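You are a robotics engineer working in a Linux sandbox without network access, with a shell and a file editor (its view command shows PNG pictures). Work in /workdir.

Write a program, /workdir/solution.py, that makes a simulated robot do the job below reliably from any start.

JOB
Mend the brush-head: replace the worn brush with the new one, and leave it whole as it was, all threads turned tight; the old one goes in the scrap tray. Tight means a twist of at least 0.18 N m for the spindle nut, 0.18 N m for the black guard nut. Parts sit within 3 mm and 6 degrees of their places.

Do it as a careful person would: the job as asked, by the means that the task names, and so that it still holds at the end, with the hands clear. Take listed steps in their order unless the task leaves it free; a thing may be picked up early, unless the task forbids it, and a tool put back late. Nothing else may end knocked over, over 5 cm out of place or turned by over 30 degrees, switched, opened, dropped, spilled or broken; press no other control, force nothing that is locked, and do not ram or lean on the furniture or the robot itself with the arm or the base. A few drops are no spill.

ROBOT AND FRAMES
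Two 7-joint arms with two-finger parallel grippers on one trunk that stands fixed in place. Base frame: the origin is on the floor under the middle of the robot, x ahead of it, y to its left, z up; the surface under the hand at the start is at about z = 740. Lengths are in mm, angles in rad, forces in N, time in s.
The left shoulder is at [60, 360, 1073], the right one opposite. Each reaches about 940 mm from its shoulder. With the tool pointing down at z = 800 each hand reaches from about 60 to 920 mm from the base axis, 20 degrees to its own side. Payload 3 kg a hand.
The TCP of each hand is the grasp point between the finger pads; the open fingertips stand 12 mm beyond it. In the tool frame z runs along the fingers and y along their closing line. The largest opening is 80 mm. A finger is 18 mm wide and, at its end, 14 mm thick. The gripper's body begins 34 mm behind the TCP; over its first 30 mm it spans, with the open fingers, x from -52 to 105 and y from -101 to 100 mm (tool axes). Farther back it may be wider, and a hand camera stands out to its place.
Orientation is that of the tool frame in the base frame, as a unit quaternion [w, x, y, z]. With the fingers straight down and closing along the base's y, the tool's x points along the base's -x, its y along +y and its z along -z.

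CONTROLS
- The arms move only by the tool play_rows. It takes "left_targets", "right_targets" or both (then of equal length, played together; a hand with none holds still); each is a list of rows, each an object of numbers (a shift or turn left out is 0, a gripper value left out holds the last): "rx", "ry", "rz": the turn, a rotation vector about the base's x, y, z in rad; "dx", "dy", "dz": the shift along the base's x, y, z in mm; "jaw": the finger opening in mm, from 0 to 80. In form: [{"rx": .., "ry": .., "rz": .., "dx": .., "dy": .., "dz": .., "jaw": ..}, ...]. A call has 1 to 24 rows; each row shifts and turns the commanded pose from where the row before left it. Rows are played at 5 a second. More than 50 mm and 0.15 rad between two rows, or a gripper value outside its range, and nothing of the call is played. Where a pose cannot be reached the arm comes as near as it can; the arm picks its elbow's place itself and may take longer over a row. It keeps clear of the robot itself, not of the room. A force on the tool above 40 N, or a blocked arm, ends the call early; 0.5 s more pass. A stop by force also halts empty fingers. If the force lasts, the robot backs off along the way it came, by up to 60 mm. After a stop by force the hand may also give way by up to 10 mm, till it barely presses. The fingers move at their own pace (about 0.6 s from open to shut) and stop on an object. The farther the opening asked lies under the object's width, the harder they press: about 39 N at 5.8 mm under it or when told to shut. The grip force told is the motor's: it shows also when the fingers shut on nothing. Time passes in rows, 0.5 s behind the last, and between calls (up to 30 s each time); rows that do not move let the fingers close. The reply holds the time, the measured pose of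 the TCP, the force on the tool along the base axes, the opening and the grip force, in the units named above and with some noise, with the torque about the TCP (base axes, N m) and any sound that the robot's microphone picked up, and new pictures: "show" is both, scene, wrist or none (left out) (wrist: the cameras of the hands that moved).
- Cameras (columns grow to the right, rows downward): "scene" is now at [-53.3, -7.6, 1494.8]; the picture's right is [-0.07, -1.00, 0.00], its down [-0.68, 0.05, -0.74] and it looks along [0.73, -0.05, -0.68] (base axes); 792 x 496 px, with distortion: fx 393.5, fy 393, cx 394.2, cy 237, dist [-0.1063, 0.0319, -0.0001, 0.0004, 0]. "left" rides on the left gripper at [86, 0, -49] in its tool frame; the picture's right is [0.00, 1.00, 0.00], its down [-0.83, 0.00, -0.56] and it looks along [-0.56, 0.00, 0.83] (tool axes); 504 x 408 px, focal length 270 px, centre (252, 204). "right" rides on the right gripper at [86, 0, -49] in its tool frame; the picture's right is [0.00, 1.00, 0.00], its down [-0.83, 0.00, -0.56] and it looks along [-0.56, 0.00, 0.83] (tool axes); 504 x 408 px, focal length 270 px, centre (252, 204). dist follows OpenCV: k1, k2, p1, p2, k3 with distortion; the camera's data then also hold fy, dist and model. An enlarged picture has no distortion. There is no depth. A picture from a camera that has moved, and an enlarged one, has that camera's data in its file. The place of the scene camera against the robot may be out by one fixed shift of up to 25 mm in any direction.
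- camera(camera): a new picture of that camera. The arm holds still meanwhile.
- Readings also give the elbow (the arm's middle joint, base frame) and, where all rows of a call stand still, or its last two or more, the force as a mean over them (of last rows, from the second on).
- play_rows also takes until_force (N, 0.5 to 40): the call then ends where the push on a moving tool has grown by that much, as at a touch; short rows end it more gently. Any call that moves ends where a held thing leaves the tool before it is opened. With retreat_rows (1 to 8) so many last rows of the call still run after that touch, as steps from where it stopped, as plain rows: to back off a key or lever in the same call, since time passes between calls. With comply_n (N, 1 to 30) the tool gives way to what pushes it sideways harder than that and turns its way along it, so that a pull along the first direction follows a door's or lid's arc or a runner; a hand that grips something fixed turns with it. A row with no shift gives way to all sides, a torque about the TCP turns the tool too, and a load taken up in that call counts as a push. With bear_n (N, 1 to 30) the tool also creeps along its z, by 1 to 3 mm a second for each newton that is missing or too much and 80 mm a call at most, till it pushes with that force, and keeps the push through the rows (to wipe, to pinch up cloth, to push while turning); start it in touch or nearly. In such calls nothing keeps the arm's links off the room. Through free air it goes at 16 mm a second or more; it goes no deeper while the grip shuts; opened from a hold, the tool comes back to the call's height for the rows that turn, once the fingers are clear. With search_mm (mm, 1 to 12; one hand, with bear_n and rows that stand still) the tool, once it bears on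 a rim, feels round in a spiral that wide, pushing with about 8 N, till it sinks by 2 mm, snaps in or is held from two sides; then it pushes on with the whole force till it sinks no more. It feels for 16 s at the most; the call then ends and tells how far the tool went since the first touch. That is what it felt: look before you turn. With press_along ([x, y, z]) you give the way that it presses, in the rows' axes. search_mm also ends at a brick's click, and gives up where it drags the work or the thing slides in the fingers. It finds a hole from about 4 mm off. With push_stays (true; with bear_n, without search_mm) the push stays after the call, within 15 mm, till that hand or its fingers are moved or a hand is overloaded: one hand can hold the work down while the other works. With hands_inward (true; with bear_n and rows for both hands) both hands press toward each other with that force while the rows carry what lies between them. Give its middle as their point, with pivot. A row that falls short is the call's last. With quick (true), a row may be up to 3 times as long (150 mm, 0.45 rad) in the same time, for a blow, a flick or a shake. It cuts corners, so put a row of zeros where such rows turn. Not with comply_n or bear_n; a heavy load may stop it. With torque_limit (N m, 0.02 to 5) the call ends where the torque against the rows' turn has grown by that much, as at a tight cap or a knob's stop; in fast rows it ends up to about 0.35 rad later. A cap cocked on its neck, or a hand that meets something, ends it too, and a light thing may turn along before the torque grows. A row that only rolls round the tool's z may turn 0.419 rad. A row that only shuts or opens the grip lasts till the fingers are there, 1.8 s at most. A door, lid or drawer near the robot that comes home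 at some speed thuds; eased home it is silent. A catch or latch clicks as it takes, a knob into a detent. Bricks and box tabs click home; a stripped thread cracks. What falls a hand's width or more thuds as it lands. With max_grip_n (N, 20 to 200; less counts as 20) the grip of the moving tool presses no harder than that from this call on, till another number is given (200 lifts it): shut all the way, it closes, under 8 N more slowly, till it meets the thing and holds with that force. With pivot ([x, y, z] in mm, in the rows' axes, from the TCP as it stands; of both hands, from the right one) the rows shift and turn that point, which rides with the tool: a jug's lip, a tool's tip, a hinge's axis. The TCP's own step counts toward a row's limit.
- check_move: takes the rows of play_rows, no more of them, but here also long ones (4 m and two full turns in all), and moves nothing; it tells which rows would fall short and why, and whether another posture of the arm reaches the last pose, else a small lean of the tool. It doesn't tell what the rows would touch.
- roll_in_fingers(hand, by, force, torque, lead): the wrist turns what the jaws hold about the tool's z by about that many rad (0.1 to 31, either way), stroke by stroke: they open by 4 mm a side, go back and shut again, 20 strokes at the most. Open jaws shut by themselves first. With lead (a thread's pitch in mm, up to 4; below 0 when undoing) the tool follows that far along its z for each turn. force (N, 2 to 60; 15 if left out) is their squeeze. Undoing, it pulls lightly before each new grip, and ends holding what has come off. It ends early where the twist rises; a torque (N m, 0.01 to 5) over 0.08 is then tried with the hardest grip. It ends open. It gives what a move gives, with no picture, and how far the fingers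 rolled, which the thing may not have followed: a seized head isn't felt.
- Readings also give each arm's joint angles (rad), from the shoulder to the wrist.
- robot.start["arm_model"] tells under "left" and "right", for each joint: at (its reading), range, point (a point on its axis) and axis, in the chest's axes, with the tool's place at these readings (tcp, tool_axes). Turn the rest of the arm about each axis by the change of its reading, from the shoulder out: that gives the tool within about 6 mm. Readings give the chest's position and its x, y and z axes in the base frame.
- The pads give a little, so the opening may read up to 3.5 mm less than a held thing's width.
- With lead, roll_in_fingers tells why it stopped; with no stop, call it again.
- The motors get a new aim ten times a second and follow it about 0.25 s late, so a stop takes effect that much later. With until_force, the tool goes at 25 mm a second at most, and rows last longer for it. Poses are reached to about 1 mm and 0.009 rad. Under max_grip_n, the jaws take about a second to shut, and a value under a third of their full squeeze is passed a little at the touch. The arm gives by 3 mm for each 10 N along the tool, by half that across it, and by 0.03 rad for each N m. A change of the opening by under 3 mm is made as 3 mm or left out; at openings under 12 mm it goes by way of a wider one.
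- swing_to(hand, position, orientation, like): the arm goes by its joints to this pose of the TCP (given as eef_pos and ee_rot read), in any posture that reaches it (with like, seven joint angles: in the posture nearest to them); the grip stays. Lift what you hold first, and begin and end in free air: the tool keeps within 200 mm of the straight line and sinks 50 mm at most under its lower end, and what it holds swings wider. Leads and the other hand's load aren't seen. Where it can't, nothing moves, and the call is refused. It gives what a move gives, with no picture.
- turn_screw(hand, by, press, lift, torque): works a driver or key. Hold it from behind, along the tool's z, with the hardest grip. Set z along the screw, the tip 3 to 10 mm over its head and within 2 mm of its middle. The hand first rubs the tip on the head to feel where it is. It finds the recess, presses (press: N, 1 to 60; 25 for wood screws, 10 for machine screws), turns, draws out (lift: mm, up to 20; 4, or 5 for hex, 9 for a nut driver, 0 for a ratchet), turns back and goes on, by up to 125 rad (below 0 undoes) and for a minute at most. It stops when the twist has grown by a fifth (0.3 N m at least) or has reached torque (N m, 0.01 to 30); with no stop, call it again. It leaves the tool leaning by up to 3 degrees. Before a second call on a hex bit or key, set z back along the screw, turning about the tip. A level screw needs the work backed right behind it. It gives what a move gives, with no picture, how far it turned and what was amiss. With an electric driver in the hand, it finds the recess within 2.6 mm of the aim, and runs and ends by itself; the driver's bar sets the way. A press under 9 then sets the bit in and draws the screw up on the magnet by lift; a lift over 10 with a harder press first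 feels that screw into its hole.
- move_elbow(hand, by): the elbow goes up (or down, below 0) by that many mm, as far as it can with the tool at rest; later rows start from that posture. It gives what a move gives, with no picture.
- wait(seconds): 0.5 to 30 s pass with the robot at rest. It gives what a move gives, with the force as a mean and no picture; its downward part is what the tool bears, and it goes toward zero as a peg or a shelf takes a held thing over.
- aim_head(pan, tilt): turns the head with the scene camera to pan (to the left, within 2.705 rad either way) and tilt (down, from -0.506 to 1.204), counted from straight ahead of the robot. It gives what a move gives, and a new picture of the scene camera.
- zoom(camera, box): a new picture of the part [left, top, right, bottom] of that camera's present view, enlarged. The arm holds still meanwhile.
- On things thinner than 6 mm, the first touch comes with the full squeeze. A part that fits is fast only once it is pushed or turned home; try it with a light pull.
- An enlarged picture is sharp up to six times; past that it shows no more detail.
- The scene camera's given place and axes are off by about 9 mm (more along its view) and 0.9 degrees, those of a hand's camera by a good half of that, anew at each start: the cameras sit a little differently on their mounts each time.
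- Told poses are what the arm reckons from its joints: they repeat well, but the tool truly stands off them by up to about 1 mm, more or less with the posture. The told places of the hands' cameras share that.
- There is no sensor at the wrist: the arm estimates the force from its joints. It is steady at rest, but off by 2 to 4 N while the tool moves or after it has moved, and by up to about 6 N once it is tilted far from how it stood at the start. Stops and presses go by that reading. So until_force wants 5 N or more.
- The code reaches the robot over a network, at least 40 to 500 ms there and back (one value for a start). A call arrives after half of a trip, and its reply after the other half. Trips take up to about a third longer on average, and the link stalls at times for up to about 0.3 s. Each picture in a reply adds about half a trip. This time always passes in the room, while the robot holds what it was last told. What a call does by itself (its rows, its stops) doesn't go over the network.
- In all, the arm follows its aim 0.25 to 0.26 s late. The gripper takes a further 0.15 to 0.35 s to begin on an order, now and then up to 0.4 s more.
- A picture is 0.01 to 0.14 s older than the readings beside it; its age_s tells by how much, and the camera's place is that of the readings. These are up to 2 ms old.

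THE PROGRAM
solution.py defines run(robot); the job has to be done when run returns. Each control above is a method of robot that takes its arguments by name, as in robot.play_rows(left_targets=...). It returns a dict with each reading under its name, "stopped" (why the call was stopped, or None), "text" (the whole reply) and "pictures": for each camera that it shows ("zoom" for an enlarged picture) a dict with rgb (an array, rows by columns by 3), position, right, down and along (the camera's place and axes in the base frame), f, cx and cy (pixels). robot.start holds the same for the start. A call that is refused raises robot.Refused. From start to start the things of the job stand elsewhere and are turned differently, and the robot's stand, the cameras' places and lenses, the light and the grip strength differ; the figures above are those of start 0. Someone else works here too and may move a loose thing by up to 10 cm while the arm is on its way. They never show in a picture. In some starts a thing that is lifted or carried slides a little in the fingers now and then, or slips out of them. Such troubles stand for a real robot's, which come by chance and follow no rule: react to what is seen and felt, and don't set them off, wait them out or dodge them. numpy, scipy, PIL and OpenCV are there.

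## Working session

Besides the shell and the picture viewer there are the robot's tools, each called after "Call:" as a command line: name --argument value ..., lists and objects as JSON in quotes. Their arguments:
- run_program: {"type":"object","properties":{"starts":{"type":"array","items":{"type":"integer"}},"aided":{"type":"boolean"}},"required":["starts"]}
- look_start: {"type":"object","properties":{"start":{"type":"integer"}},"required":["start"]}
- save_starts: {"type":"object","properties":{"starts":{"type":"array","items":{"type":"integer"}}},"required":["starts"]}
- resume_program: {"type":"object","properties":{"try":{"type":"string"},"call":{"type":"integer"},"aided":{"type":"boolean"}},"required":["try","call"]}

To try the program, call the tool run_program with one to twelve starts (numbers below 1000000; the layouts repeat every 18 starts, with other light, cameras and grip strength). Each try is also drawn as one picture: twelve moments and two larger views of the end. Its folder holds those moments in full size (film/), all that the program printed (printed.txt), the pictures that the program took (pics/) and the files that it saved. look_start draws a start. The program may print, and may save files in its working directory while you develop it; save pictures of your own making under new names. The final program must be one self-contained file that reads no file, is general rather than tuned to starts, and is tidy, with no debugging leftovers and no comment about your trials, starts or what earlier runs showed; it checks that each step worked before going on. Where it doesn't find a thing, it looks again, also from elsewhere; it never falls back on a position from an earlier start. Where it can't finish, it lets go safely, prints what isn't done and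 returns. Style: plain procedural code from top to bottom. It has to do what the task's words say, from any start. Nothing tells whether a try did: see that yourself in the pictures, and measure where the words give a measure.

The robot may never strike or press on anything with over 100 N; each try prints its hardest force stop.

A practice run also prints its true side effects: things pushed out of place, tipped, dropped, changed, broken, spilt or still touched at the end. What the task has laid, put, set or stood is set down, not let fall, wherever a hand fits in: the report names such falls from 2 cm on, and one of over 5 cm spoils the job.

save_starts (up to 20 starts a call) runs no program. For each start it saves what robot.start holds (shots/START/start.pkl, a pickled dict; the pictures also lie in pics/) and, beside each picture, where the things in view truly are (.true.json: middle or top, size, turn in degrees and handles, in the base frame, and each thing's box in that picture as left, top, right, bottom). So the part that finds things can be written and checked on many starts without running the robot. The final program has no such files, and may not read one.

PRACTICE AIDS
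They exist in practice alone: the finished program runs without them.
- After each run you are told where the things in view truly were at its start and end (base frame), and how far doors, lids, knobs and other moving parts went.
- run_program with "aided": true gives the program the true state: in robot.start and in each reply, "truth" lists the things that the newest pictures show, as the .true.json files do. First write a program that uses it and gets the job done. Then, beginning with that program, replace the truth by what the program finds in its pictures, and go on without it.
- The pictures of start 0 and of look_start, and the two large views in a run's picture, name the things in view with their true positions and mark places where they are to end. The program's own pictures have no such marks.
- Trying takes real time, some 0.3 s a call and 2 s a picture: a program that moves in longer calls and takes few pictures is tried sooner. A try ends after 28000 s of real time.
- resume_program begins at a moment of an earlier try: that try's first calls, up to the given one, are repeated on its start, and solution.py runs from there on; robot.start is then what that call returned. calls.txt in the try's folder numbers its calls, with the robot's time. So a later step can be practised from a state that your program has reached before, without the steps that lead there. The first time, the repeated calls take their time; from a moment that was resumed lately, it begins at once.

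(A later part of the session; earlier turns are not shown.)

View /tmp/m1.png

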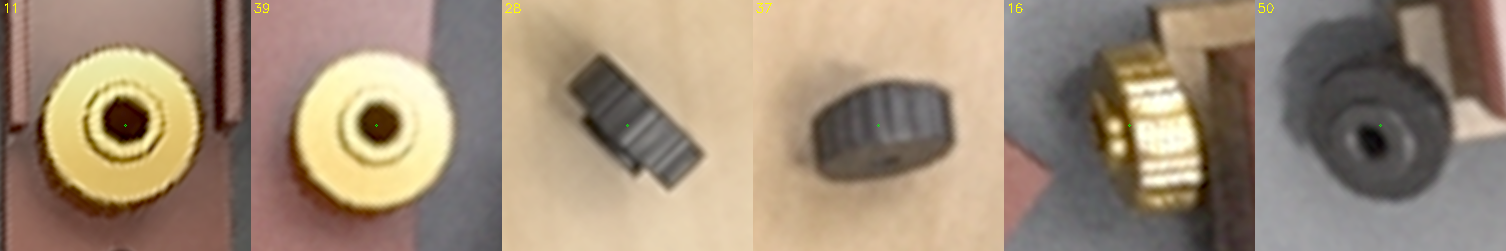

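```bash
cd /workdir; ls dev; wc -l dev/main.py
```

```text
build.sh
c1.py
c2.py
cal2.py
cal3.py
dr.py
ed.py
exp1.py
geo.py
ik.py
lib0.py
main.py
main_v1.py
mont.py
off.py
plan.py
stat.py
t1.py
vis0.py
1056 dev/main.py
```

```bash
cd /workdir; sed -n 1,420p dev/main.py
```

```text
"""Replaces the worn brush of the brush-head and puts the head together again.

Places are given in the head's own frame: u runs along the two posts to the robot's right, v points
away from the robot and h is the height over the table, all in mm. A part's place is the middle of its top.
"""
from types import SimpleNamespace

import cv2
import numpy as np
from scipy.optimize import least_squares
from scipy.spatial.transform import Rotation

UP = np.array([0.0, 0.0, 1.0])
SIDE = {"right": 1, "left": -1}
TABLE_Z = 740.0
MAT_H, BASE_H, TRAY_FLOOR_H, TRAY_RIM_H = 12.0, 42.8, 16.0, 37.0
TRAVEL_H = 210.0                # with the TCP this high, whatever it holds clears the head
POST_U, POST_H, SPINDLE_H = 78.0, 159.0, 136.0
SCREWS = [(u, v, BASE_H) for u in (-90.0, 90.0) for v in (-40.0, 40.0)]
SCREW_RINGS = [(3.8, 0)]
SLANT = np.radians(45)          # lean that keeps the palm off the spindle when gripping a low part
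OUTREACH = np.radians(-12)      # lean that gains some reach
FULL_STRETCH = 708.0            # farthest comfortable distance from shoulder to wrist
TIGHT_NM = 0.35
ATTEMPTS = 6
ATTEMPTS = 4  #D

# Ranges of log(red / green) and log(blue / green).
COLOURS = {
    "grey": (-0.2, 0.22, -0.22, 0.2), "brass": (0.0, 0.45, -1.5, -0.45), "green": (-2.0, -0.3, -2.0, -0.2),
    "blue": (-2.0, -0.2, 0.2, 2.0), "brown": (0.28, 0.7, -0.8, -0.22), "beige": (-0.05, 0.22, -0.32, -0.02),
    "red": (0.2, 1.0, -0.36, 0.05), "yellow": (0.05, 0.4, -2.0, -0.6),
}

# seat: place on the head; spare: where it waits meanwhile; grip: TCP over its top; gap: jaw opening to
# get round it; rings: its circular edges as (radius, depth under the top); paint: (colour, radius, depth);
# thread: its pitch, and how far over its seat a nut is free.
NUT = dict(tall=14, radius=14, width=28, grip=0.0, gap=34, lean=0.0, thread=(1.0, 6.0),
           rings=[(3.4, 0), (13.5, 0), (14, 14)], paint=("grey", 8.5, 0))
BRUSH = dict(tall=28, radius=44, width=30, grip=4.5, gap=44, lean=SLANT, thread=None,
             rings=[(6.6, 0), (14.5, 0), (21, 12), (43, 12)])
PARTS = {name: SimpleNamespace(**values) for name, values in {
    "left nut": dict(NUT, seat=(-POST_U, 0, 164), spare=(-130, -205)),
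    "right nut": dict(NUT, seat=(POST_U, 0, 164), spare=(135, -215)),
    "guard": dict(seat=(0, 0, 150), spare=(0, -280), tall=6, radius=24, width=48, grip=7.0, gap=62, lean=0.0,
                  thread=None, rings=[(4.0, 0)], paint=("red", 10, 0)),
    "spindle nut": dict(seat=(0, 0, 139), spare=(-50, -205), tall=14, radius=16, width=32, grip=-0.5, gap=40,
                        lean=0.0, thread=(1.25, 7.0), rings=[(4.4, 0), (15.5, 0), (16, 14)], paint=("brass", 10, 0)),
    "flange": dict(seat=(0, 0, 125), spare=(45, -210), tall=11, radius=26, width=28, grip=5.0, gap=40, lean=0.0,
                   thread=None, rings=[(6.6, 0), (13.5, 0), (25.8, 8)], paint=("grey", 20, 8)),
    "green brush": dict(BRUSH, seat=(0, 0, 114), spare=(0, -104), paint=("green", 33, 12)),
    "spacer": dict(seat=(0, 0, 86), spare=(100, -118), tall=12, radius=14, width=28, grip=4.5, gap=44, lean=SLANT,
                   thread=None, rings=[(6.6, 0), (13.7, 0)], paint=("blue", 10, 0)),
    "worn brush": dict(BRUSH, seat=(0, 0, 74), spare=(200, -95), rings=BRUSH["rings"][:3], paint=("beige", 28, 12)),
    "new brush": dict(BRUSH, seat=(0, 0, 74), spare=(-110, -104), paint=("brown", 33, 12)),
}.items()}

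# aim: commanded pose of each hand; mount: correction of its camera; head: (x, y, table z, turn) as that
# hand sees it; seated: parts in their places on the head; loose: last seen places of the others.
S = SimpleNamespace()
np.set_printoptions(suppress=True, precision=2, linewidth=200)  #D
def dbg(*a): S.log.append(f"# [{S.reply['time_s']:.0f}|{S.calls[0]}] " + " ".join(map(str, a)))  #D
def true(name): return " ".join(f"T{np.array(t['centre'])}y{t['yaw']:.0f}t{t['tilt']}" for t in S.truth if {'left nut': 'black', 'right nut': 'black', 'guard': 'brush guard'}.get(name, name) in t['name'] and 'centre' in t)  #D


class Setback(Exception):
    """A step went wrong; another attempt may put it right."""


# ---------------------------------------------------------------- geometry

def wrap(angle, period=2 * np.pi):
    return (angle + period / 2) % period - period / 2


def turn_z(angle):
    return Rotation.from_euler("z", angle).as_matrix()


def tool_axes(yaw, lean):
    """Fingers down, leaned about their closing line, then turned about the vertical."""
    return Rotation.from_euler("ZY", [yaw, lean]).as_matrix() @ np.diag([-1.0, 1.0, -1.0])


def to_base(head, place):
    return head[:3] + np.asarray(place, float) @ turn_z(head[3] - np.pi / 2).T


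def to_head(head, point):
    return (np.asarray(point, float) - head[:3]) @ turn_z(head[3] - np.pi / 2)


def seat(hand, name):
    return to_base(S.head[hand], PARTS[name].seat)


def shoulder(hand):
    return np.array([60.0, -360.0 * SIDE[hand], 1073.0])


def bearing(hand, point):
    x, y, _ = point - shoulder(hand)
    return np.arctan2(y, x)


def span(hand, point):
    return np.linalg.norm((point - shoulder(hand))[:2])


def nearer_hand(point):
    return min(SIDE, key=lambda hand: span(hand, point))


def within(hand, point, limit):
    """The point, drawn level toward the shoulder until it is no farther off than the limit."""
    return point - (point - shoulder(hand)) * [1, 1, 0] * max(0.0, 1 - limit / span(hand, point))


def in_reach(hand, point, yaw, lean):
    along = tool_axes(yaw, lean)[:, 2]
    arm = point - 207 * along - shoulder(hand)
    return np.hypot(arm @ along, np.linalg.norm(np.cross(arm, along)) - 88) <= FULL_STRETCH


def floor_height(hand, point):
    u, v, _ = to_head(S.head[hand], point)
    return MAT_H if abs(u) < 360 and abs(v - 5) < 150 else 0.0


# ---------------------------------------------------------------- moving

def reading(hand, key):
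    return np.array(S.reply[f"{hand}_{key}"], float)


def tcp(hand):
    return reading(hand, "eef_pos")


def measured_axes(hand):
    return Rotation.from_quat(np.roll(reading(hand, "ee_rot"), -1)).as_matrix()


def adopt_pose(hand):
    """Takes the measured pose as the commanded one, with the yaw inside the wrist's range."""
    axes = measured_axes(hand)
    middle = bearing(hand, tcp(hand)) + SIDE[hand] * np.pi / 4
    S.aim[hand] = SimpleNamespace(point=tcp(hand), axes=axes, lean=np.arctan2(axes[2, 0], -axes[2, 2]),
                                  yaw=middle + wrap(np.arctan2(-axes[0, 1], axes[1, 1]) - middle))


def rows_to(hand, point=None, yaw=None, lean=None, step=45.0, roll=0.135):
    """Rows from the commanded pose to a new one, which becomes the commanded pose."""
    aim = S.aim[hand]
    point = aim.point if point is None else np.array(point, float)
    yaw = aim.yaw if yaw is None else yaw
    lean = aim.lean if lean is None else lean
    only_rolls = max(abs(lean), abs(aim.lean)) < 0.02 and np.linalg.norm(point - aim.point) < 2.5
    turn = np.hypot(yaw - aim.yaw, lean - aim.lean) / (roll if only_rolls else min(roll, 0.135))
    count = int(np.ceil(max(1, turn, np.linalg.norm(point - aim.point) / step)))
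    rows = []
    for share in np.arange(1, count + 1) / count:
        axes = tool_axes(aim.yaw + (yaw - aim.yaw) * share, aim.lean + (lean - aim.lean) * share)
        values = np.r_[(point - aim.point) / count, Rotation.from_matrix(axes @ aim.axes.T).as_rotvec()]
        rows.append(dict(zip(("dx", "dy", "dz", "rx", "ry", "rz"), values.round(6).tolist())))
        aim.axes = axes
    aim.point, aim.yaw, aim.lean = point, yaw, lean
    return rows


def rows_across(hand, point, yaw):
    """Rows for an upright tool that turn what they can on the way and roll the rest at the end."""
    aim = S.aim[hand]
    most = 0.135 * np.ceil(np.linalg.norm(point - aim.point) / 45)
    rows = rows_to(hand, point, aim.yaw + np.clip(yaw - aim.yaw, -most, most), 0.0)
    return rows + (rows_to(hand, yaw=yaw, roll=0.4) if abs(yaw - aim.yaw) > 1e-6 else [])


def play(hand, rows, **options):
    """Plays the rows and tells whether the hand got to their end."""
    for start in range(0, len(rows), 24):
        try:
            S.reply = S.robot.play_rows(**{hand + "_targets": rows[start:start + 24]}, **options)
        except S.robot.Refused as refusal:
            print(rows[start:start + 24])  #D
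            adopt_pose(hand)
            raise Setback(f"a move was refused ({refusal})")
        if S.reply["stopped"]:
            break
    aim = S.aim[hand]
    twist = Rotation.from_matrix(measured_axes(hand) @ aim.axes.T).magnitude()
    arrived = not S.reply["stopped"] and twist < 0.07 and np.linalg.norm(tcp(hand) - aim.point) < 8
    S.log.append(f"[{S.reply['time_s']:.1f}|{S.calls[0]}] {hand[0]} n={len(rows)} {options or ''} at {to_head(S.head[hand], tcp(hand)) if hand in S.head else tcp(hand)} e={tcp(hand) - aim.point} yaw={np.degrees(aim.yaw):.0f} lean={np.degrees(aim.lean):.0f} eR={np.round(1000 * Rotation.from_matrix(measured_axes(hand) @ aim.axes.T).as_rotvec())} F={reading(hand, 'ft_force')} Tz={reading(hand, 'wrist_torque')[2]} w={reading(hand, 'width')} g={reading(hand, 'finger_force')} q={reading(hand, 'joint angles')} {(S.reply['stopped'] or '')[:110]} {[l for l in S.reply['text'].splitlines() if not l.startswith(('left', 'right', 'chest', 'head pan', 'time_s', 'stop', 'truth'))] or ''}")  #D
    if not arrived:
        adopt_pose(hand)
    if S.held and reading(hand, "width") < PARTS[S.held].width - 10:
        name, S.held = S.held, None
        S.loose[name] = tcp(hand) - UP * PARTS[name].grip
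        raise Setback(f"the {name} slipped out of the fingers")
    return arrived


def move(hand, rows):
    """Plays rows through free air and makes up what they miss their end by."""
    goal = S.aim[hand]
    arrived = play(hand, rows)
    if not S.reply["stopped"] and (not arrived or np.linalg.norm(tcp(hand) - goal.point) > 1.8):
        dbg("RESYNC", tcp(hand) - goal.point)  #D
        adopt_pose(hand)
        arrived = play(hand, rows_to(hand, goal.point, goal.yaw, goal.lean))
    if not arrived:
        raise Setback(f"the {hand} hand was held up: {S.reply['stopped'] or 'out of reach'}")


def feel_to(hand, point, force=6, step=2.5):
    """Moves slowly and stops at a touch. Tells whether it touched."""
    return not play(hand, rows_to(hand, point, step=step), until_force=force)


def grip(hand, name):
    play(hand, [{"jaw": 0}], max_grip_n=40)
    width = reading(hand, "width")
    if not -5 < width - PARTS[name].width < 2:
        let_go(hand, min(80, max(width + 8, PARTS[name].gap)))
        raise Setback(f"the fingers shut to {width} mm, which is not the {name}")


def let_go(hand, gap):
    S.held = None
    play(hand, [{"jaw": float(gap)}])


def rows_up(hand):
    """Rows straight up to the travelling height."""
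    level = (S.head[hand][2] if hand in S.head else TABLE_Z) + TRAVEL_H
    rise = level - S.aim[hand].point[2]
    return rows_to(hand, S.aim[hand].point + UP * rise, step=25 if S.held else 40) + [{"dz": 0}] if rise > 2 else []


def rest(hand):
    """Takes a hand out of the way of the work and of the other arm."""
    home = np.array([450.0, -470.0 * SIDE[hand], 1100.0])
    if np.linalg.norm(tcp(hand) - home) > 20:
        rows = rows_up(hand)
        if abs(S.aim[hand].lean) > 0.02:
            rows += rows_to(hand, within(hand, S.aim[hand].point, 700) + UP * 50, lean=0.0)
        rows += rows_to(hand, yaw=SIDE[hand] * np.clip(SIDE[hand] * S.aim[hand].yaw, -1.5, 1.5), roll=0.4)
        move(hand, rows + rows_across(hand, home, 0.0))


def travel(hand, point, yaw, lean=0.0, gap=None):
    """Goes up, over and down to a pose; a change of lean is made well inside the arm's reach."""
    rest("left" if hand == "right" else "right")
    rows = rows_up(hand)
    aim = S.aim[hand]
    over = np.r_[point[:2], max(point[2], S.head[hand][2] + TRAVEL_H)]
    if abs(lean - aim.lean) > 0.02:
        if abs(aim.lean) > 0.02:
            rows += rows_to(hand, within(hand, aim.point, 740), lean=0.0)
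        rows += rows_across(hand, within(hand, over, 740), yaw)
    upright = max(abs(lean), abs(aim.lean)) < 0.02
    rows += rows_across(hand, over, yaw) if upright else rows_to(hand, over, yaw, lean)
    if gap is not None:
        rows[-1]["jaw"] = float(gap)
    move(hand, rows)
    if over[2] - point[2] > 2:
        move(hand, rows_to(hand, point, step=35))


# ---------------------------------------------------------------- seeing

def corrected(picture, mount):
    """The picture's camera, shifted and turned by the correction of its mount."""
    left, _, right = np.linalg.svd(np.column_stack([picture[key] for key in ("right", "down", "along")]))
    axes = left @ right
    return SimpleNamespace(rgb=picture["rgb"], f=picture["f"], middle=np.array([picture["cx"], picture["cy"]]),
                           centre=picture["position"] + axes @ mount[:3],
                           axes=axes @ Rotation.from_rotvec(mount[3:]).as_matrix())


def photograph(camera):
    return S.robot.camera(camera=camera)["pictures"][camera]


def look(hand):
    return corrected(photograph(hand), S.mount[hand])


def project(view, points):
    local = (points - view.centre) @ view.axes
    return view.middle + view.f * local[..., :2] / np.maximum(local[..., 2:], 1.0)


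def on_level(view, point, z):
    """Where the line of sight to a point crosses a height."""
    return view.centre + (point - view.centre) * (z - view.centre[2]) / (point[2] - view.centre[2])


def flatten(view, centre, cells, cell):
    """The picture laid on a level square round the centre; what the camera does not see is black."""
    steps = np.arange(-cells, cells + 1) * cell
    x, y = np.meshgrid(steps, steps)
    pixels = project(view, centre + np.dstack([x, y, 0 * x])).astype(np.float32)
    return cv2.remap(view.rgb, pixels[..., 0], pixels[..., 1], cv2.INTER_CUBIC).astype(np.float32)


def coloured(image, colour):
    red, green, blue = np.moveaxis(np.log(image + 5.0), -1, 0)
    low_r, high_r, low_b, high_b = COLOURS[colour]
    return ((low_r < red - green) & (red - green < high_r) & (low_b < blue - green) & (blue - green < high_b)
            & (image.max(-1) > 0))


def annulus(radius, width):
    """A ring-shaped filter and the direction of each of its cells."""
    size = int(np.ceil(radius + 3 * width))
    x, y = np.meshgrid(*[np.arange(-size, size + 1)] * 2)
    weights = np.exp(-0.5 * ((np.hypot(x, y) - radius) / width) ** 2)
    return weights / weights.sum(), np.arctan2(y, x), size


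def match_map(view, near, reach, cell, rings, paint=None):
    """For each cell round a point, how well the picture shows these circular edges and this colour there."""
    cells = int(round(reach / cell))
    score = 0.0
    for radius, depth in rings:
        weights, angle, rim = annulus(radius / cell, 0.8)
        image = cv2.GaussianBlur(np.log(flatten(view, near - UP * depth, cells + rim, cell) + 15), (0, 0), 1.0)
        gx, gy = cv2.Sobel(image, -1, 1, 0) / 8, cv2.Sobel(image, -1, 0, 1) / 8
        edge = np.sqrt((gx * gx + gy * gy).mean(2))
        scale = 1 / (edge * (edge + 0.04) + 1e-9)
        ring = (cv2.filter2D((gx * gx - gy * gy).mean(2) * scale, -1, weights * np.cos(2 * angle))
                + cv2.filter2D((2 * gx * gy).mean(2) * scale, -1, weights * np.sin(2 * angle)))
        score = score + ring[rim:-rim, rim:-rim] / len(rings)
    if paint:
        colour, radius, depth = paint
        weights, _, rim = annulus(radius / cell, 1.5 / cell)
        mask = coloured(flatten(view, near - UP * depth, cells + rim, cell), colour).astype(np.float32)
        score = score * np.minimum(1, 0.2 + 1.3 * cv2.filter2D(mask, -1, weights)[rim:-rim, rim:-rim])
    return score


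def peaks(score, near, cell, count):
    """The best local maxima of a match map, as (score, point)."""
    inner = (score == cv2.dilate(score, np.ones((7, 7), np.uint8)))[1:-1, 1:-1]
    found = []
    for row, column in sorted(np.argwhere(inner) + 1, key=lambda at: -score[at[0], at[1]])[:count]:
        lines = score[row, column - 1:column + 2], score[row - 1:row + 2, column]
        fine = [0.5 * (a - c) / min(a - 2 * b + c, -1e-9) for a, b, c in lines]
        found.append((score[row, column], near + np.r_[(np.array([column, row]) + fine - len(score) // 2) * cell, 0]))
    return found or [(0.0, near)]


def best_match(view, near, reach, cell, rings, paint=None):
    return peaks(match_map(view, near, reach, cell, rings, paint), near, cell, 1)[0]


def sharpen(view, point, rings):
    """The middle of the bore, to a fraction of a millimetre."""
    return best_match(view, point, 2.5, 0.25, rings[:1])[1]


def best_pair(view, near, reach, part):
    """Two matches about as far apart as the posts: their score, their middle and the direction between them."""
    found = peaks(match_map(view, near, reach + POST_U, 0.7, part.rings, part.paint), near, 0.7, 12)
    pairs = [(min(a, b), p, q) for i, (a, p) in enumerate(found) for b, q in found[:i]
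             if abs(np.linalg.norm(p - q) - 2 * POST_U) < 20]
    if not pairs:
        return 0.0, near, 0.0
    score, p, q = max(pairs, key=lambda pair: pair[0])
    p, q = sharpen(view, p, part.rings), sharpen(view, q, part.rings)
    middle = view.centre + ((p + q) / 2 - view.centre) * 2 * POST_U / np.linalg.norm(p - q)
    return score, middle, np.arctan2(*(q - p)[1::-1])


# ---------------------------------------------------------------- finding the head

def blob_in_scene(picture, colour, height):
    """Rough place of the largest patch of a colour that a scene picture shows within the arms' reach."""
    _, _, stats, centres = cv2.connectedComponentsWithStats(
        cv2.morphologyEx(coloured(picture["rgb"].astype(np.float32), colour).astype(np.uint8),
                         cv2.MORPH_CLOSE, np.ones((5, 5), np.uint8)))
    view = corrected(picture, np.zeros(6))
    lens = np.array([[picture["f"], 0, picture["cx"]], [0, picture["fy"], picture["cy"]], [0, 0, 1]])
    for label in np.argsort(-stats[1:, cv2.CC_STAT_AREA]) + 1:
        ray = view.axes @ np.r_[cv2.undistortPoints(centres[label][None, None], lens, picture["dist"]).ravel(), 1]
        point = view.centre + ray * (TABLE_Z + height - view.centre[2]) / ray[2]
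        if stats[label, cv2.CC_STAT_AREA] >= 40 and point[0] > 250 and span(nearer_hand(point), point) < 920:
            return point
    return None


def find_head():
    """Finds the green brush in the scene picture, then the pair of black nuts with a hand's camera."""
    nut = PARTS["left nut"]
    for pan, tilt in ((None, None), (0.0, 0.75), (0.4, 0.8), (-0.4, 0.8)):
        picture = photograph("scene") if pan is None else S.robot.aim_head(pan=pan, tilt=tilt)["pictures"]["scene"]
        rough = blob_in_scene(picture, "green", 100)
        dbg("rough", rough, true("green"))  #D
        if rough is None:
            continue
        hand = nearer_hand(rough)
        S.head[hand] = np.r_[rough[:2], TABLE_Z, 0.0]
        for u, v in ((0, -10), (40, -60), (-40, 30)):
            travel(hand, within(hand, to_base(S.head[hand], (u, v, 295)), 760), 0.0, gap=80)
            score, middle, direction = best_pair(look(hand), to_base(S.head[hand], (0, 0, nut.seat[2])), 90, nut)
            dbg("pair", score, middle, np.degrees(wrap(direction + np.pi / 2, np.pi)))  #D
            if score > 0.3:
                head = np.r_[middle - UP * nut.seat[2], wrap(direction + np.pi / 2, np.pi)]
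                S.head = {name: head.copy() for name in SIDE}
                return hand
    raise Setback("the brush-head was not found")


def sight_marks(view, head, reach):
    """The base's screws and the seated black nuts that a picture shows, as (place, pixel)."""
    marks = [(place, SCREW_RINGS, 0.5) for place in SCREWS]
    marks += [(PARTS[name].seat, PARTS[name].rings, 0.3) for name in ("left nut", "right nut") if name in S.seated]
    sightings = []
    for place, rings, least in marks:
```

```bash
cd /workdir; sed -n 420,760p dev/main.py
```

```text
    for place, rings, least in marks:
        score, point = best_match(view, to_base(head, place), reach, 0.5, rings)
        pixel = project(view, sharpen(view, point, rings))
        if score > least and np.all(np.abs(pixel - view.middle) < view.middle - 8):
            sightings.append((place, pixel))
    return sightings


def fit_sightings(hand, pictures, sightings, head_slack, mount_slack):
    """Fits the head's pose and the camera's mount to the sightings. Returns each sighting's miss in pixels."""
    start = np.r_[S.head[hand], S.mount[hand]]
    slack = np.r_[head_slack, mount_slack]

    def misses(change):
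        values = start + change * slack
        views = [corrected(picture, values[4:]) for picture in pictures]
        return np.array([project(view, to_base(values[:4], place)) - pixel
                         for view, seen in zip(views, sightings) for place, pixel in seen]).reshape(-1, 2)

    change = np.zeros(10)
    for loss, scale in (("soft_l1", 1.0), ("cauchy", 0.7)):
        change = least_squares(lambda x: np.r_[misses(x).ravel(), 0.3 * x], change, loss=loss, f_scale=scale).x
    values = start + change * slack
    S.head[hand], S.mount[hand] = values[:4], values[4:]
    return np.linalg.norm(misses(change), axis=1)


def calibrate(hand):
    """Looks at the head from several sides, to learn where it stands and how this hand's camera sits."""
    side = SIDE[hand]
    poses = [(20, -50, 270, 0, 0), (40, 0, 215, 0, 0), (78, 0, 212, 90, 0), (40, 0, 215, 180, 0),
             (60, -10, 215, 170, 45), (0, -10, 245, 175, 45)]
    spares = [(0, -30, 230, 30, 0), (60, -30, 225, 135, 0), (20, -70, 215, 160, 45)]
    head_slack, mount_slack = [10, 10, 5, 0.05], [6, 6, 8, 0.01, 0.01, 0.01]
    pictures, sightings = [], []
    for u, v, h, yaw, lean in poses + spares:
        head = S.head[hand]
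        point = within(hand, to_base(head, (side * u, v, h)), 830 if lean else 785)
        travel(hand, point, head[3] + side * np.radians(yaw), np.radians(lean), gap=80)
        pictures.append(photograph(hand))
        sightings.append(sight_marks(corrected(pictures[-1], S.mount[hand]), head, 20))
        misses = fit_sightings(hand, pictures, sightings, head_slack, mount_slack)
        if len(pictures) >= len(poses):
            sightings = [sight_marks(corrected(picture, S.mount[hand]), S.head[hand], 3) for picture in pictures]
            misses = fit_sightings(hand, pictures, sightings, head_slack, mount_slack)
            dbg("CAL", hand, [len(s) for s in sightings], S.head[hand], np.degrees(S.head[hand][3]).round(2), S.mount[hand] * [1, 1, 1, 1000, 1000, 1000], np.sqrt(np.mean(misses ** 2)).round(2), misses.max().round(1), true("green"))  #D
            if np.sum(misses < 1.2) >= 15:
                return
    raise Setback(f"the {hand} camera does not see the head clearly")


def refresh_head(hand, picture):
    """Follows small shifts of the head. Tells whether the picture showed enough of it."""
    before = S.head[hand].copy()
    for reach, least in ((3, 2), (15, 3)):
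        seen = sight_marks(corrected(picture, S.mount[hand]), before, reach)
        misses = fit_sightings(hand, [picture], [seen], [reach, reach, 0, reach / 600], np.zeros(6))
        dbg("refresh", hand, (S.head[hand] - before) * [1, 1, 1, 78], misses.round(1))  #D
        if np.sum(misses < 1.5) >= least:
            return True
        S.head[hand] = before.copy()
    return False


def check_head(hand, point, yaw, lean, gap=None):
    """Goes to a pose over the head and takes its bearings anew, from farther back if need be."""
    travel(hand, point, yaw, lean, gap)
    picture = photograph(hand)
    if not refresh_head(hand, picture):
        for u, v in ((0, -40), (SIDE[hand] * 50, -110)):
            travel(hand, to_base(S.head[hand], (u, v, 250)), yaw, lean)
            if refresh_head(hand, photograph(hand)):
                break
        else:
            raise Setback("the head's screws are not to be seen")
    return picture


# ---------------------------------------------------------------- finding loose things

def spot(view, hand, name, near, reach):
    """Looks for a part round a point, at that point's height. Gives its score and place."""
    part = PARTS[name]
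    if name == "guard":
        score, point, direction = best_pair(view, near, reach, part)
        return score * 0.8, on_level(view, point, near[2]), direction
    cell = 0.5 if reach < 70 else 1.0
    others = [place for other, place in S.loose.items() if other != name]
    others += [seat(hand, other) for other in S.seated if other != name and PARTS[other].seat[0]]
    for score, point in peaks(match_map(view, near, reach, cell, part.rings, part.paint), near, cell, 4):
        pixel = project(view, point)
        taken = any(np.linalg.norm(project(view, place) - pixel) < 8 for place in others)
        if not taken and to_head(S.head[hand], point)[1] < 175:
            return score, sharpen(view, point, part.rings), 0.0
    return 0.0, near, 0.0


def survey_poses(first):
    """Poses from which the hands' cameras see the whole bench, the ones nearest to a point first."""
    poses = []
    for hand, side in SIDE.items():
        head = S.head[hand]
        for u, v, yaw in ((30, -200, 0), (240, -90, 0), (260, -240, 0), (130, 30, 180), (100, -150, 180),
                          (330, 0, 180), (480, -180, 0)):
            point = within(hand, to_base(head, (side * u, v, 270)), 770)
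            yaw = head[3] + side * np.radians(yaw)
            poses.append((hand, point, yaw, point + turn_z(yaw) @ [80.0, 0, 0]))
    return sorted(poses, key=lambda pose: np.linalg.norm((pose[3] - first)[:2]))


def survey(name, first):
    """Searches the bench for a part, beginning round a point."""
    part = PARTS[name]
    for hand, point, yaw, middle in survey_poses(first):
        travel(hand, point, yaw, gap=80)
        view = look(hand)
        found = [spot(view, hand, name, np.r_[middle[:2], S.head[hand][2] + floor + part.tall], 230)
                 for floor in (0.0, MAT_H)]
        dbg("survey", name, [(round(float(s), 2), to_head(S.head[hand], p)) for s, p, _ in found], true(name))  #D
        score, place, direction = max(found, key=lambda match: match[0])
        if score > 0.3:
            level = S.head[hand][2] + floor_height(hand, place) + part.tall
            S.loose[name], S.direction[name] = on_level(view, place, level), direction
            return
    raise Setback(f"the {name} was not found")


def spot_tray(view, hand, near):
    """The middle of the yellow tray's rim, if the picture shows all of it."""
    near = np.r_[near[:2], S.head[hand][2] + TRAY_RIM_H]
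    mask = coloured(flatten(view, near, 125, 2.0), "yellow").astype(np.uint8)
    mask = cv2.morphologyEx(cv2.morphologyEx(mask, cv2.MORPH_OPEN, np.ones((2, 2))), cv2.MORPH_CLOSE, np.ones((5, 5)))
    for outline in cv2.findContours(mask, cv2.RETR_EXTERNAL, cv2.CHAIN_APPROX_SIMPLE)[0]:
        middle, size, _ = cv2.minAreaRect(outline)
        if 2 * min(size) > 115 and 2 * max(size) < 160:
            dbg("tray", to_head(S.head[hand], near + np.r_[(np.array(middle) - 125) * 2, 0]), size)  #D
            return near + np.r_[(np.array(middle) - 125) * 2, 0]
    return None


def find_tray():
    for hand, point, yaw, middle in survey_poses(to_base(S.head["right"], (240, 0, 0))):
        travel(hand, point, yaw, gap=80)
        S.tray = spot_tray(look(hand), hand, middle)
        if S.tray is not None:
            return
    raise Setback("the scrap tray was not found")


# ---------------------------------------------------------------- choosing a grasp

def gripper_points(gap):
    """Points that fill the gripper's body, camera, wrist and fingers, in the tool frame."""
    half = gap / 2
    boxes = [(-24, 24, -102, 102, -50, -34), (-32, 32, -104, 104, -130, -50), (-52, -24, -18, 18, -100, -40),
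             (24, 105, -18, 18, -100, -36), (-55, 55, -90, 90, -260, -110),
             (-9, 9, half, half + 15, -34, 12), (-9, 9, -half - 15, -half, -34, 12)]
    grids = [np.meshgrid(*[np.linspace(low, high, int((high - low) / 8) + 2) for low, high in np.reshape(box, (3, 2))])
             for box in boxes]
    return np.vstack([np.stack(grid, -1).reshape(-1, 3) for grid in grids])


def obstacles(hand, name):
    """Everything but the named part, as upright blocks (u, v, half length, half width, top, turn)."""
    head = S.head[hand]
    blocks = [(0, 5, 360, 150, MAT_H, 0), (0, 0, 108, 58, BASE_H, 0), (0, 0, 6, 6, SPINDLE_H, 0),
              (POST_U, 0, 6, 6, POST_H, 0), (-POST_U, 0, 6, 6, POST_H, 0), (-190, 270, 220, 100, 265, 0)]
    if S.tray is not None:
        u, v, _ = to_head(head, S.tray)
        blocks += [(u + shift, v, 3, 65, TRAY_RIM_H, 0) for shift in (-63, 63)]
        blocks += [(u, v + shift, 65, 3, TRAY_RIM_H, 0) for shift in (-63, 63)]
    places = {other: PARTS[other].seat for other in S.seated}
    places.update({other: to_head(head, point) for other, point in S.loose.items()})
    for other, (u, v, top) in places.items():
        radius = PARTS[other].radius
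        if other == name:
            continue
        if other == "guard":
            turn = S.direction[other] - head[3] + np.pi / 2 if other in S.loose else 0
            blocks += [(u, v, 95, 24, top, turn), (u, v, 49, 24, top + 8, turn)]
        elif "brush" in other:
            blocks += [(u, v, 15, 15, top, 0)] + [(u, v, 41, 17, top - 12, k * np.pi / 4) for k in range(4)]
        else:
            blocks.append((u, v, radius, radius, top, 0))
    return blocks


def clearance(hand, name, top, yaw, lean):
    """How far, up to 20 mm, the open gripper stays from everything else when it takes the part at this place."""
    part = PARTS[name]
    points = grip_point(name, top, lean) + gripper_points(part.gap + 4) @ tool_axes(yaw, lean).T
    points = to_head(S.head[hand], points)
    least = 20.0
    for u, v, length, width, height, turn in obstacles(hand, name):
        low = points[points[:, 2] < height + least]
        if len(low) and height > top[2] - S.head[hand][2] - part.tall + 3:
            local = (low - [u, v, 0]) @ turn_z(turn)
            gaps = np.c_[np.abs(local[:, :2]) - [length, width], local[:, 2] - height]
            least = min(least, (np.linalg.norm(np.maximum(gaps, 0), axis=1) + np.minimum(gaps.max(1), 0)).min())
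    return least


def grip_point(name, top, lean):
    """Where the TCP goes so that the fingers' lowest corners reach as deep as the part allows."""
    def depth(angle):
        return 12 * np.cos(angle) + 9 * abs(np.sin(angle))
    part = PARTS[name]
    return top + UP * (part.grip + depth(lean) - depth(part.lean))


def wrist_allows(hand, point, yaw, lean):
    """Keeps the last joint off its ends and a slanted tool well off the line of the forearm."""
    angle = np.degrees(SIDE[hand] * (yaw - bearing(hand, point)))
    if lean > 0.1:
        allowed = 100 <= angle <= 162 - 0.12 * max(0, 650 - span(hand, point))
    else:
        allowed = -90 <= angle <= 180
    return allowed and span(hand, point) > 250 and in_reach(hand, point, yaw, lean)


def choose_yaw(hand, name, top, lean):
    """The roomiest way to take a loose part with this hand and lean, as (clearance, yaw)."""
    liked = S.head[hand][3] + SIDE[hand] * (np.pi if lean > 0.1 else np.pi / 2)
    if name == "guard":
        yaws = [liked + wrap(S.direction[name] - liked, np.pi)]
    else:
        yaws = liked + np.radians(np.arange(-270, 271, 10))
    options = [(clearance(hand, name, top, yaw, lean), yaw) for yaw in yaws
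               if wrist_allows(hand, grip_point(name, top, lean), yaw, lean)]
    return max(options, key=lambda option: min(option[0], 10) - 2 * abs(option[1] - liked), default=(-np.inf, liked))


def work_pose(hand, name):
    """Yaw and lean with which this hand meets the part's seat."""
    yaw, lean, point = S.head[hand][3], PARTS[name].lean, seat(hand, name)
    if lean:
        return yaw + SIDE[hand] * np.pi, lean
    if name == "guard":
        return yaw + SIDE[hand] * np.pi / 2, 0.0
    return yaw, 0.0 if in_reach(hand, point + UP * 45, yaw, 0.0) else OUTREACH


def stroke_ends(hand, name, lean):
    """The yaws between which the wrist turns a nut; the second is the farther anticlockwise."""
    middle = bearing(hand, seat(hand, name))
    if lean:
        return middle - np.pi / 3, middle + np.pi / 3
    middle += SIDE[hand] * np.pi / 4
    return middle - 0.75 * np.pi, middle + 0.75 * np.pi


# ---------------------------------------------------------------- taking and setting down

def place_in_hand(hand, name, picture):
    """Where the held part's bore is against the TCP, in axes that turn with the yaw; None if not seen."""
    part, aim = PARTS[name], S.aim[hand]
    frame = turn_z(np.arctan2(-measured_axes(hand)[0, 1], measured_axes(hand)[1, 1]))
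    expected = tcp(hand) - grip_point(name, np.zeros(3), aim.lean) - frame[:, 0] * POST_U * (name == "guard")
    view = corrected(dict(picture, position=tcp(hand) + measured_axes(hand) @ S.rig[hand]), S.mount[hand])
    score, point = best_match(view, expected, 10, 0.4, part.rings[:2])
    dbg("in hand", name, round(float(score), 2), (sharpen(view, point, part.rings) - expected) @ frame, reading(hand, "width"), true(name), tcp(hand))  #D
    return (sharpen(view, point, part.rings) - expected) @ frame if score > 0.2 else None


def close_on(hand, name, top, yaw, lean):
    """Lowers the open fingers round a part and grips it."""
    point = grip_point(name, top, lean)
    if feel_to(hand, point):
        if tcp(hand)[2] > point[2] + 3 and feel_to(hand, point, 9) and tcp(hand)[2] > point[2] + 3:
            raise Setback(f"something is in the way of the {name}")
        play(hand, rows_to(hand, tcp(hand) + UP * 1.2))
    grip(hand, name)


def pick(hand, name, yaw, lean):
    """Looks at a loose part from close by and takes it. Tells whether it still lay where it was thought to."""
    part, top = PARTS[name], S.loose[name]
    travel(hand, grip_point(name, top, lean) + UP * 50, yaw, lean, gap=min(80, part.gap + 24))
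    score, seen, direction = spot(look(hand), hand, name, top, 60)
    dbg("pick", name, round(float(score), 2), seen - top, to_head(S.head[hand], seen), np.degrees(direction).round(1), true(name), seen)  #D
    if score < 0.3:
        survey(name, top)
        return False
    S.loose[name], S.direction[name] = seen, direction
    swing = wrap(direction - yaw, np.pi) if name == "guard" else 0.0
    if np.linalg.norm(seen - top) > 8 or abs(swing) > 0.15:
        return False
    move(hand, [{"jaw": part.gap + 4.0}] + rows_to(hand, grip_point(name, seen, lean) + UP * 30, yaw + swing))
    close_on(hand, name, seen, yaw, lean)
    if name != "guard" and lean == 0:
        for across in (yaw - SIDE[hand] * np.pi / 2, yaw + SIDE[hand] * np.pi / 2):
            if wrist_allows(hand, tcp(hand), across, lean) and clearance(hand, name, seen, across, lean) > 2:
                move(hand, [{"jaw": part.gap + 4.0}] + rows_to(hand, tcp(hand) + UP * 25)
                     + rows_to(hand, yaw=across, roll=0.4) + rows_to(hand, S.aim[hand].point - UP * 10))
                close_on(hand, name, seen, across, lean)
                break
    S.grasp = place_in_hand(hand, name, photograph(hand))
    S.held = name
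    del S.loose[name]
    return True


def set_down(hand, name, place, yaw, lean):
    """Carries the held part to a place, lowers it until it rests there and lets go."""
    point = grip_point(name, place, lean)
    travel(hand, point + UP * 20, yaw, lean)
    if not feel_to(hand, point - UP * 8):
        raise Setback(f"the {name} found nothing to rest on")
    if tcp(hand)[2] > point[2] + 3:
        feel_to(hand, point - UP * 8, 8)
    dbg("set down", name, tcp(hand) - point)  #D
    S.loose[name], S.direction[name] = place, yaw
    let_go(hand, PARTS[name].gap + 4)


def park(hand, name):
    """Sets the held part down in front of the head."""
    part, lean = PARTS[name], S.aim[hand].lean
    lean = min((0.0, SLANT, OUTREACH), key=lambda known: abs(known - lean))
    place = to_base(S.head[hand], (*part.spare, part.tall))
    place += UP * floor_height(hand, place)
    S.direction[name] = S.head[hand][3] + np.pi / 2
    set_down(hand, name, place, choose_yaw(hand, name, place, lean)[1], lean)


def fetch(hand, name, lean):
    """Gets a loose part into this hand with this lean; from an awkward place it is first brought to the front."""
    for _ in range(10):
        top = S.loose[name]
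        room, yaw = choose_yaw(hand, name, top, lean)
        dbg("fetch", hand, name, round(room, 1), np.degrees(yaw).round())  #D
        if room > 2:
            if pick(hand, name, yaw, lean):
                return
            continue
        options = [(choose_yaw(helper, name, top, slant), helper, slant)
                   for slant in (0.0, OUTREACH, SLANT) for helper in sorted(SIDE, key=lambda h: span(h, top))]
        (room, yaw), helper, slant = max(options, key=lambda option: min(option[0][0], 4))
        dbg("relocate", helper, name, round(room, 1), np.degrees([yaw, slant]).round())  #D
        if room < -3:
            raise Setback(f"the {name} lies where no hand can get at it")
```

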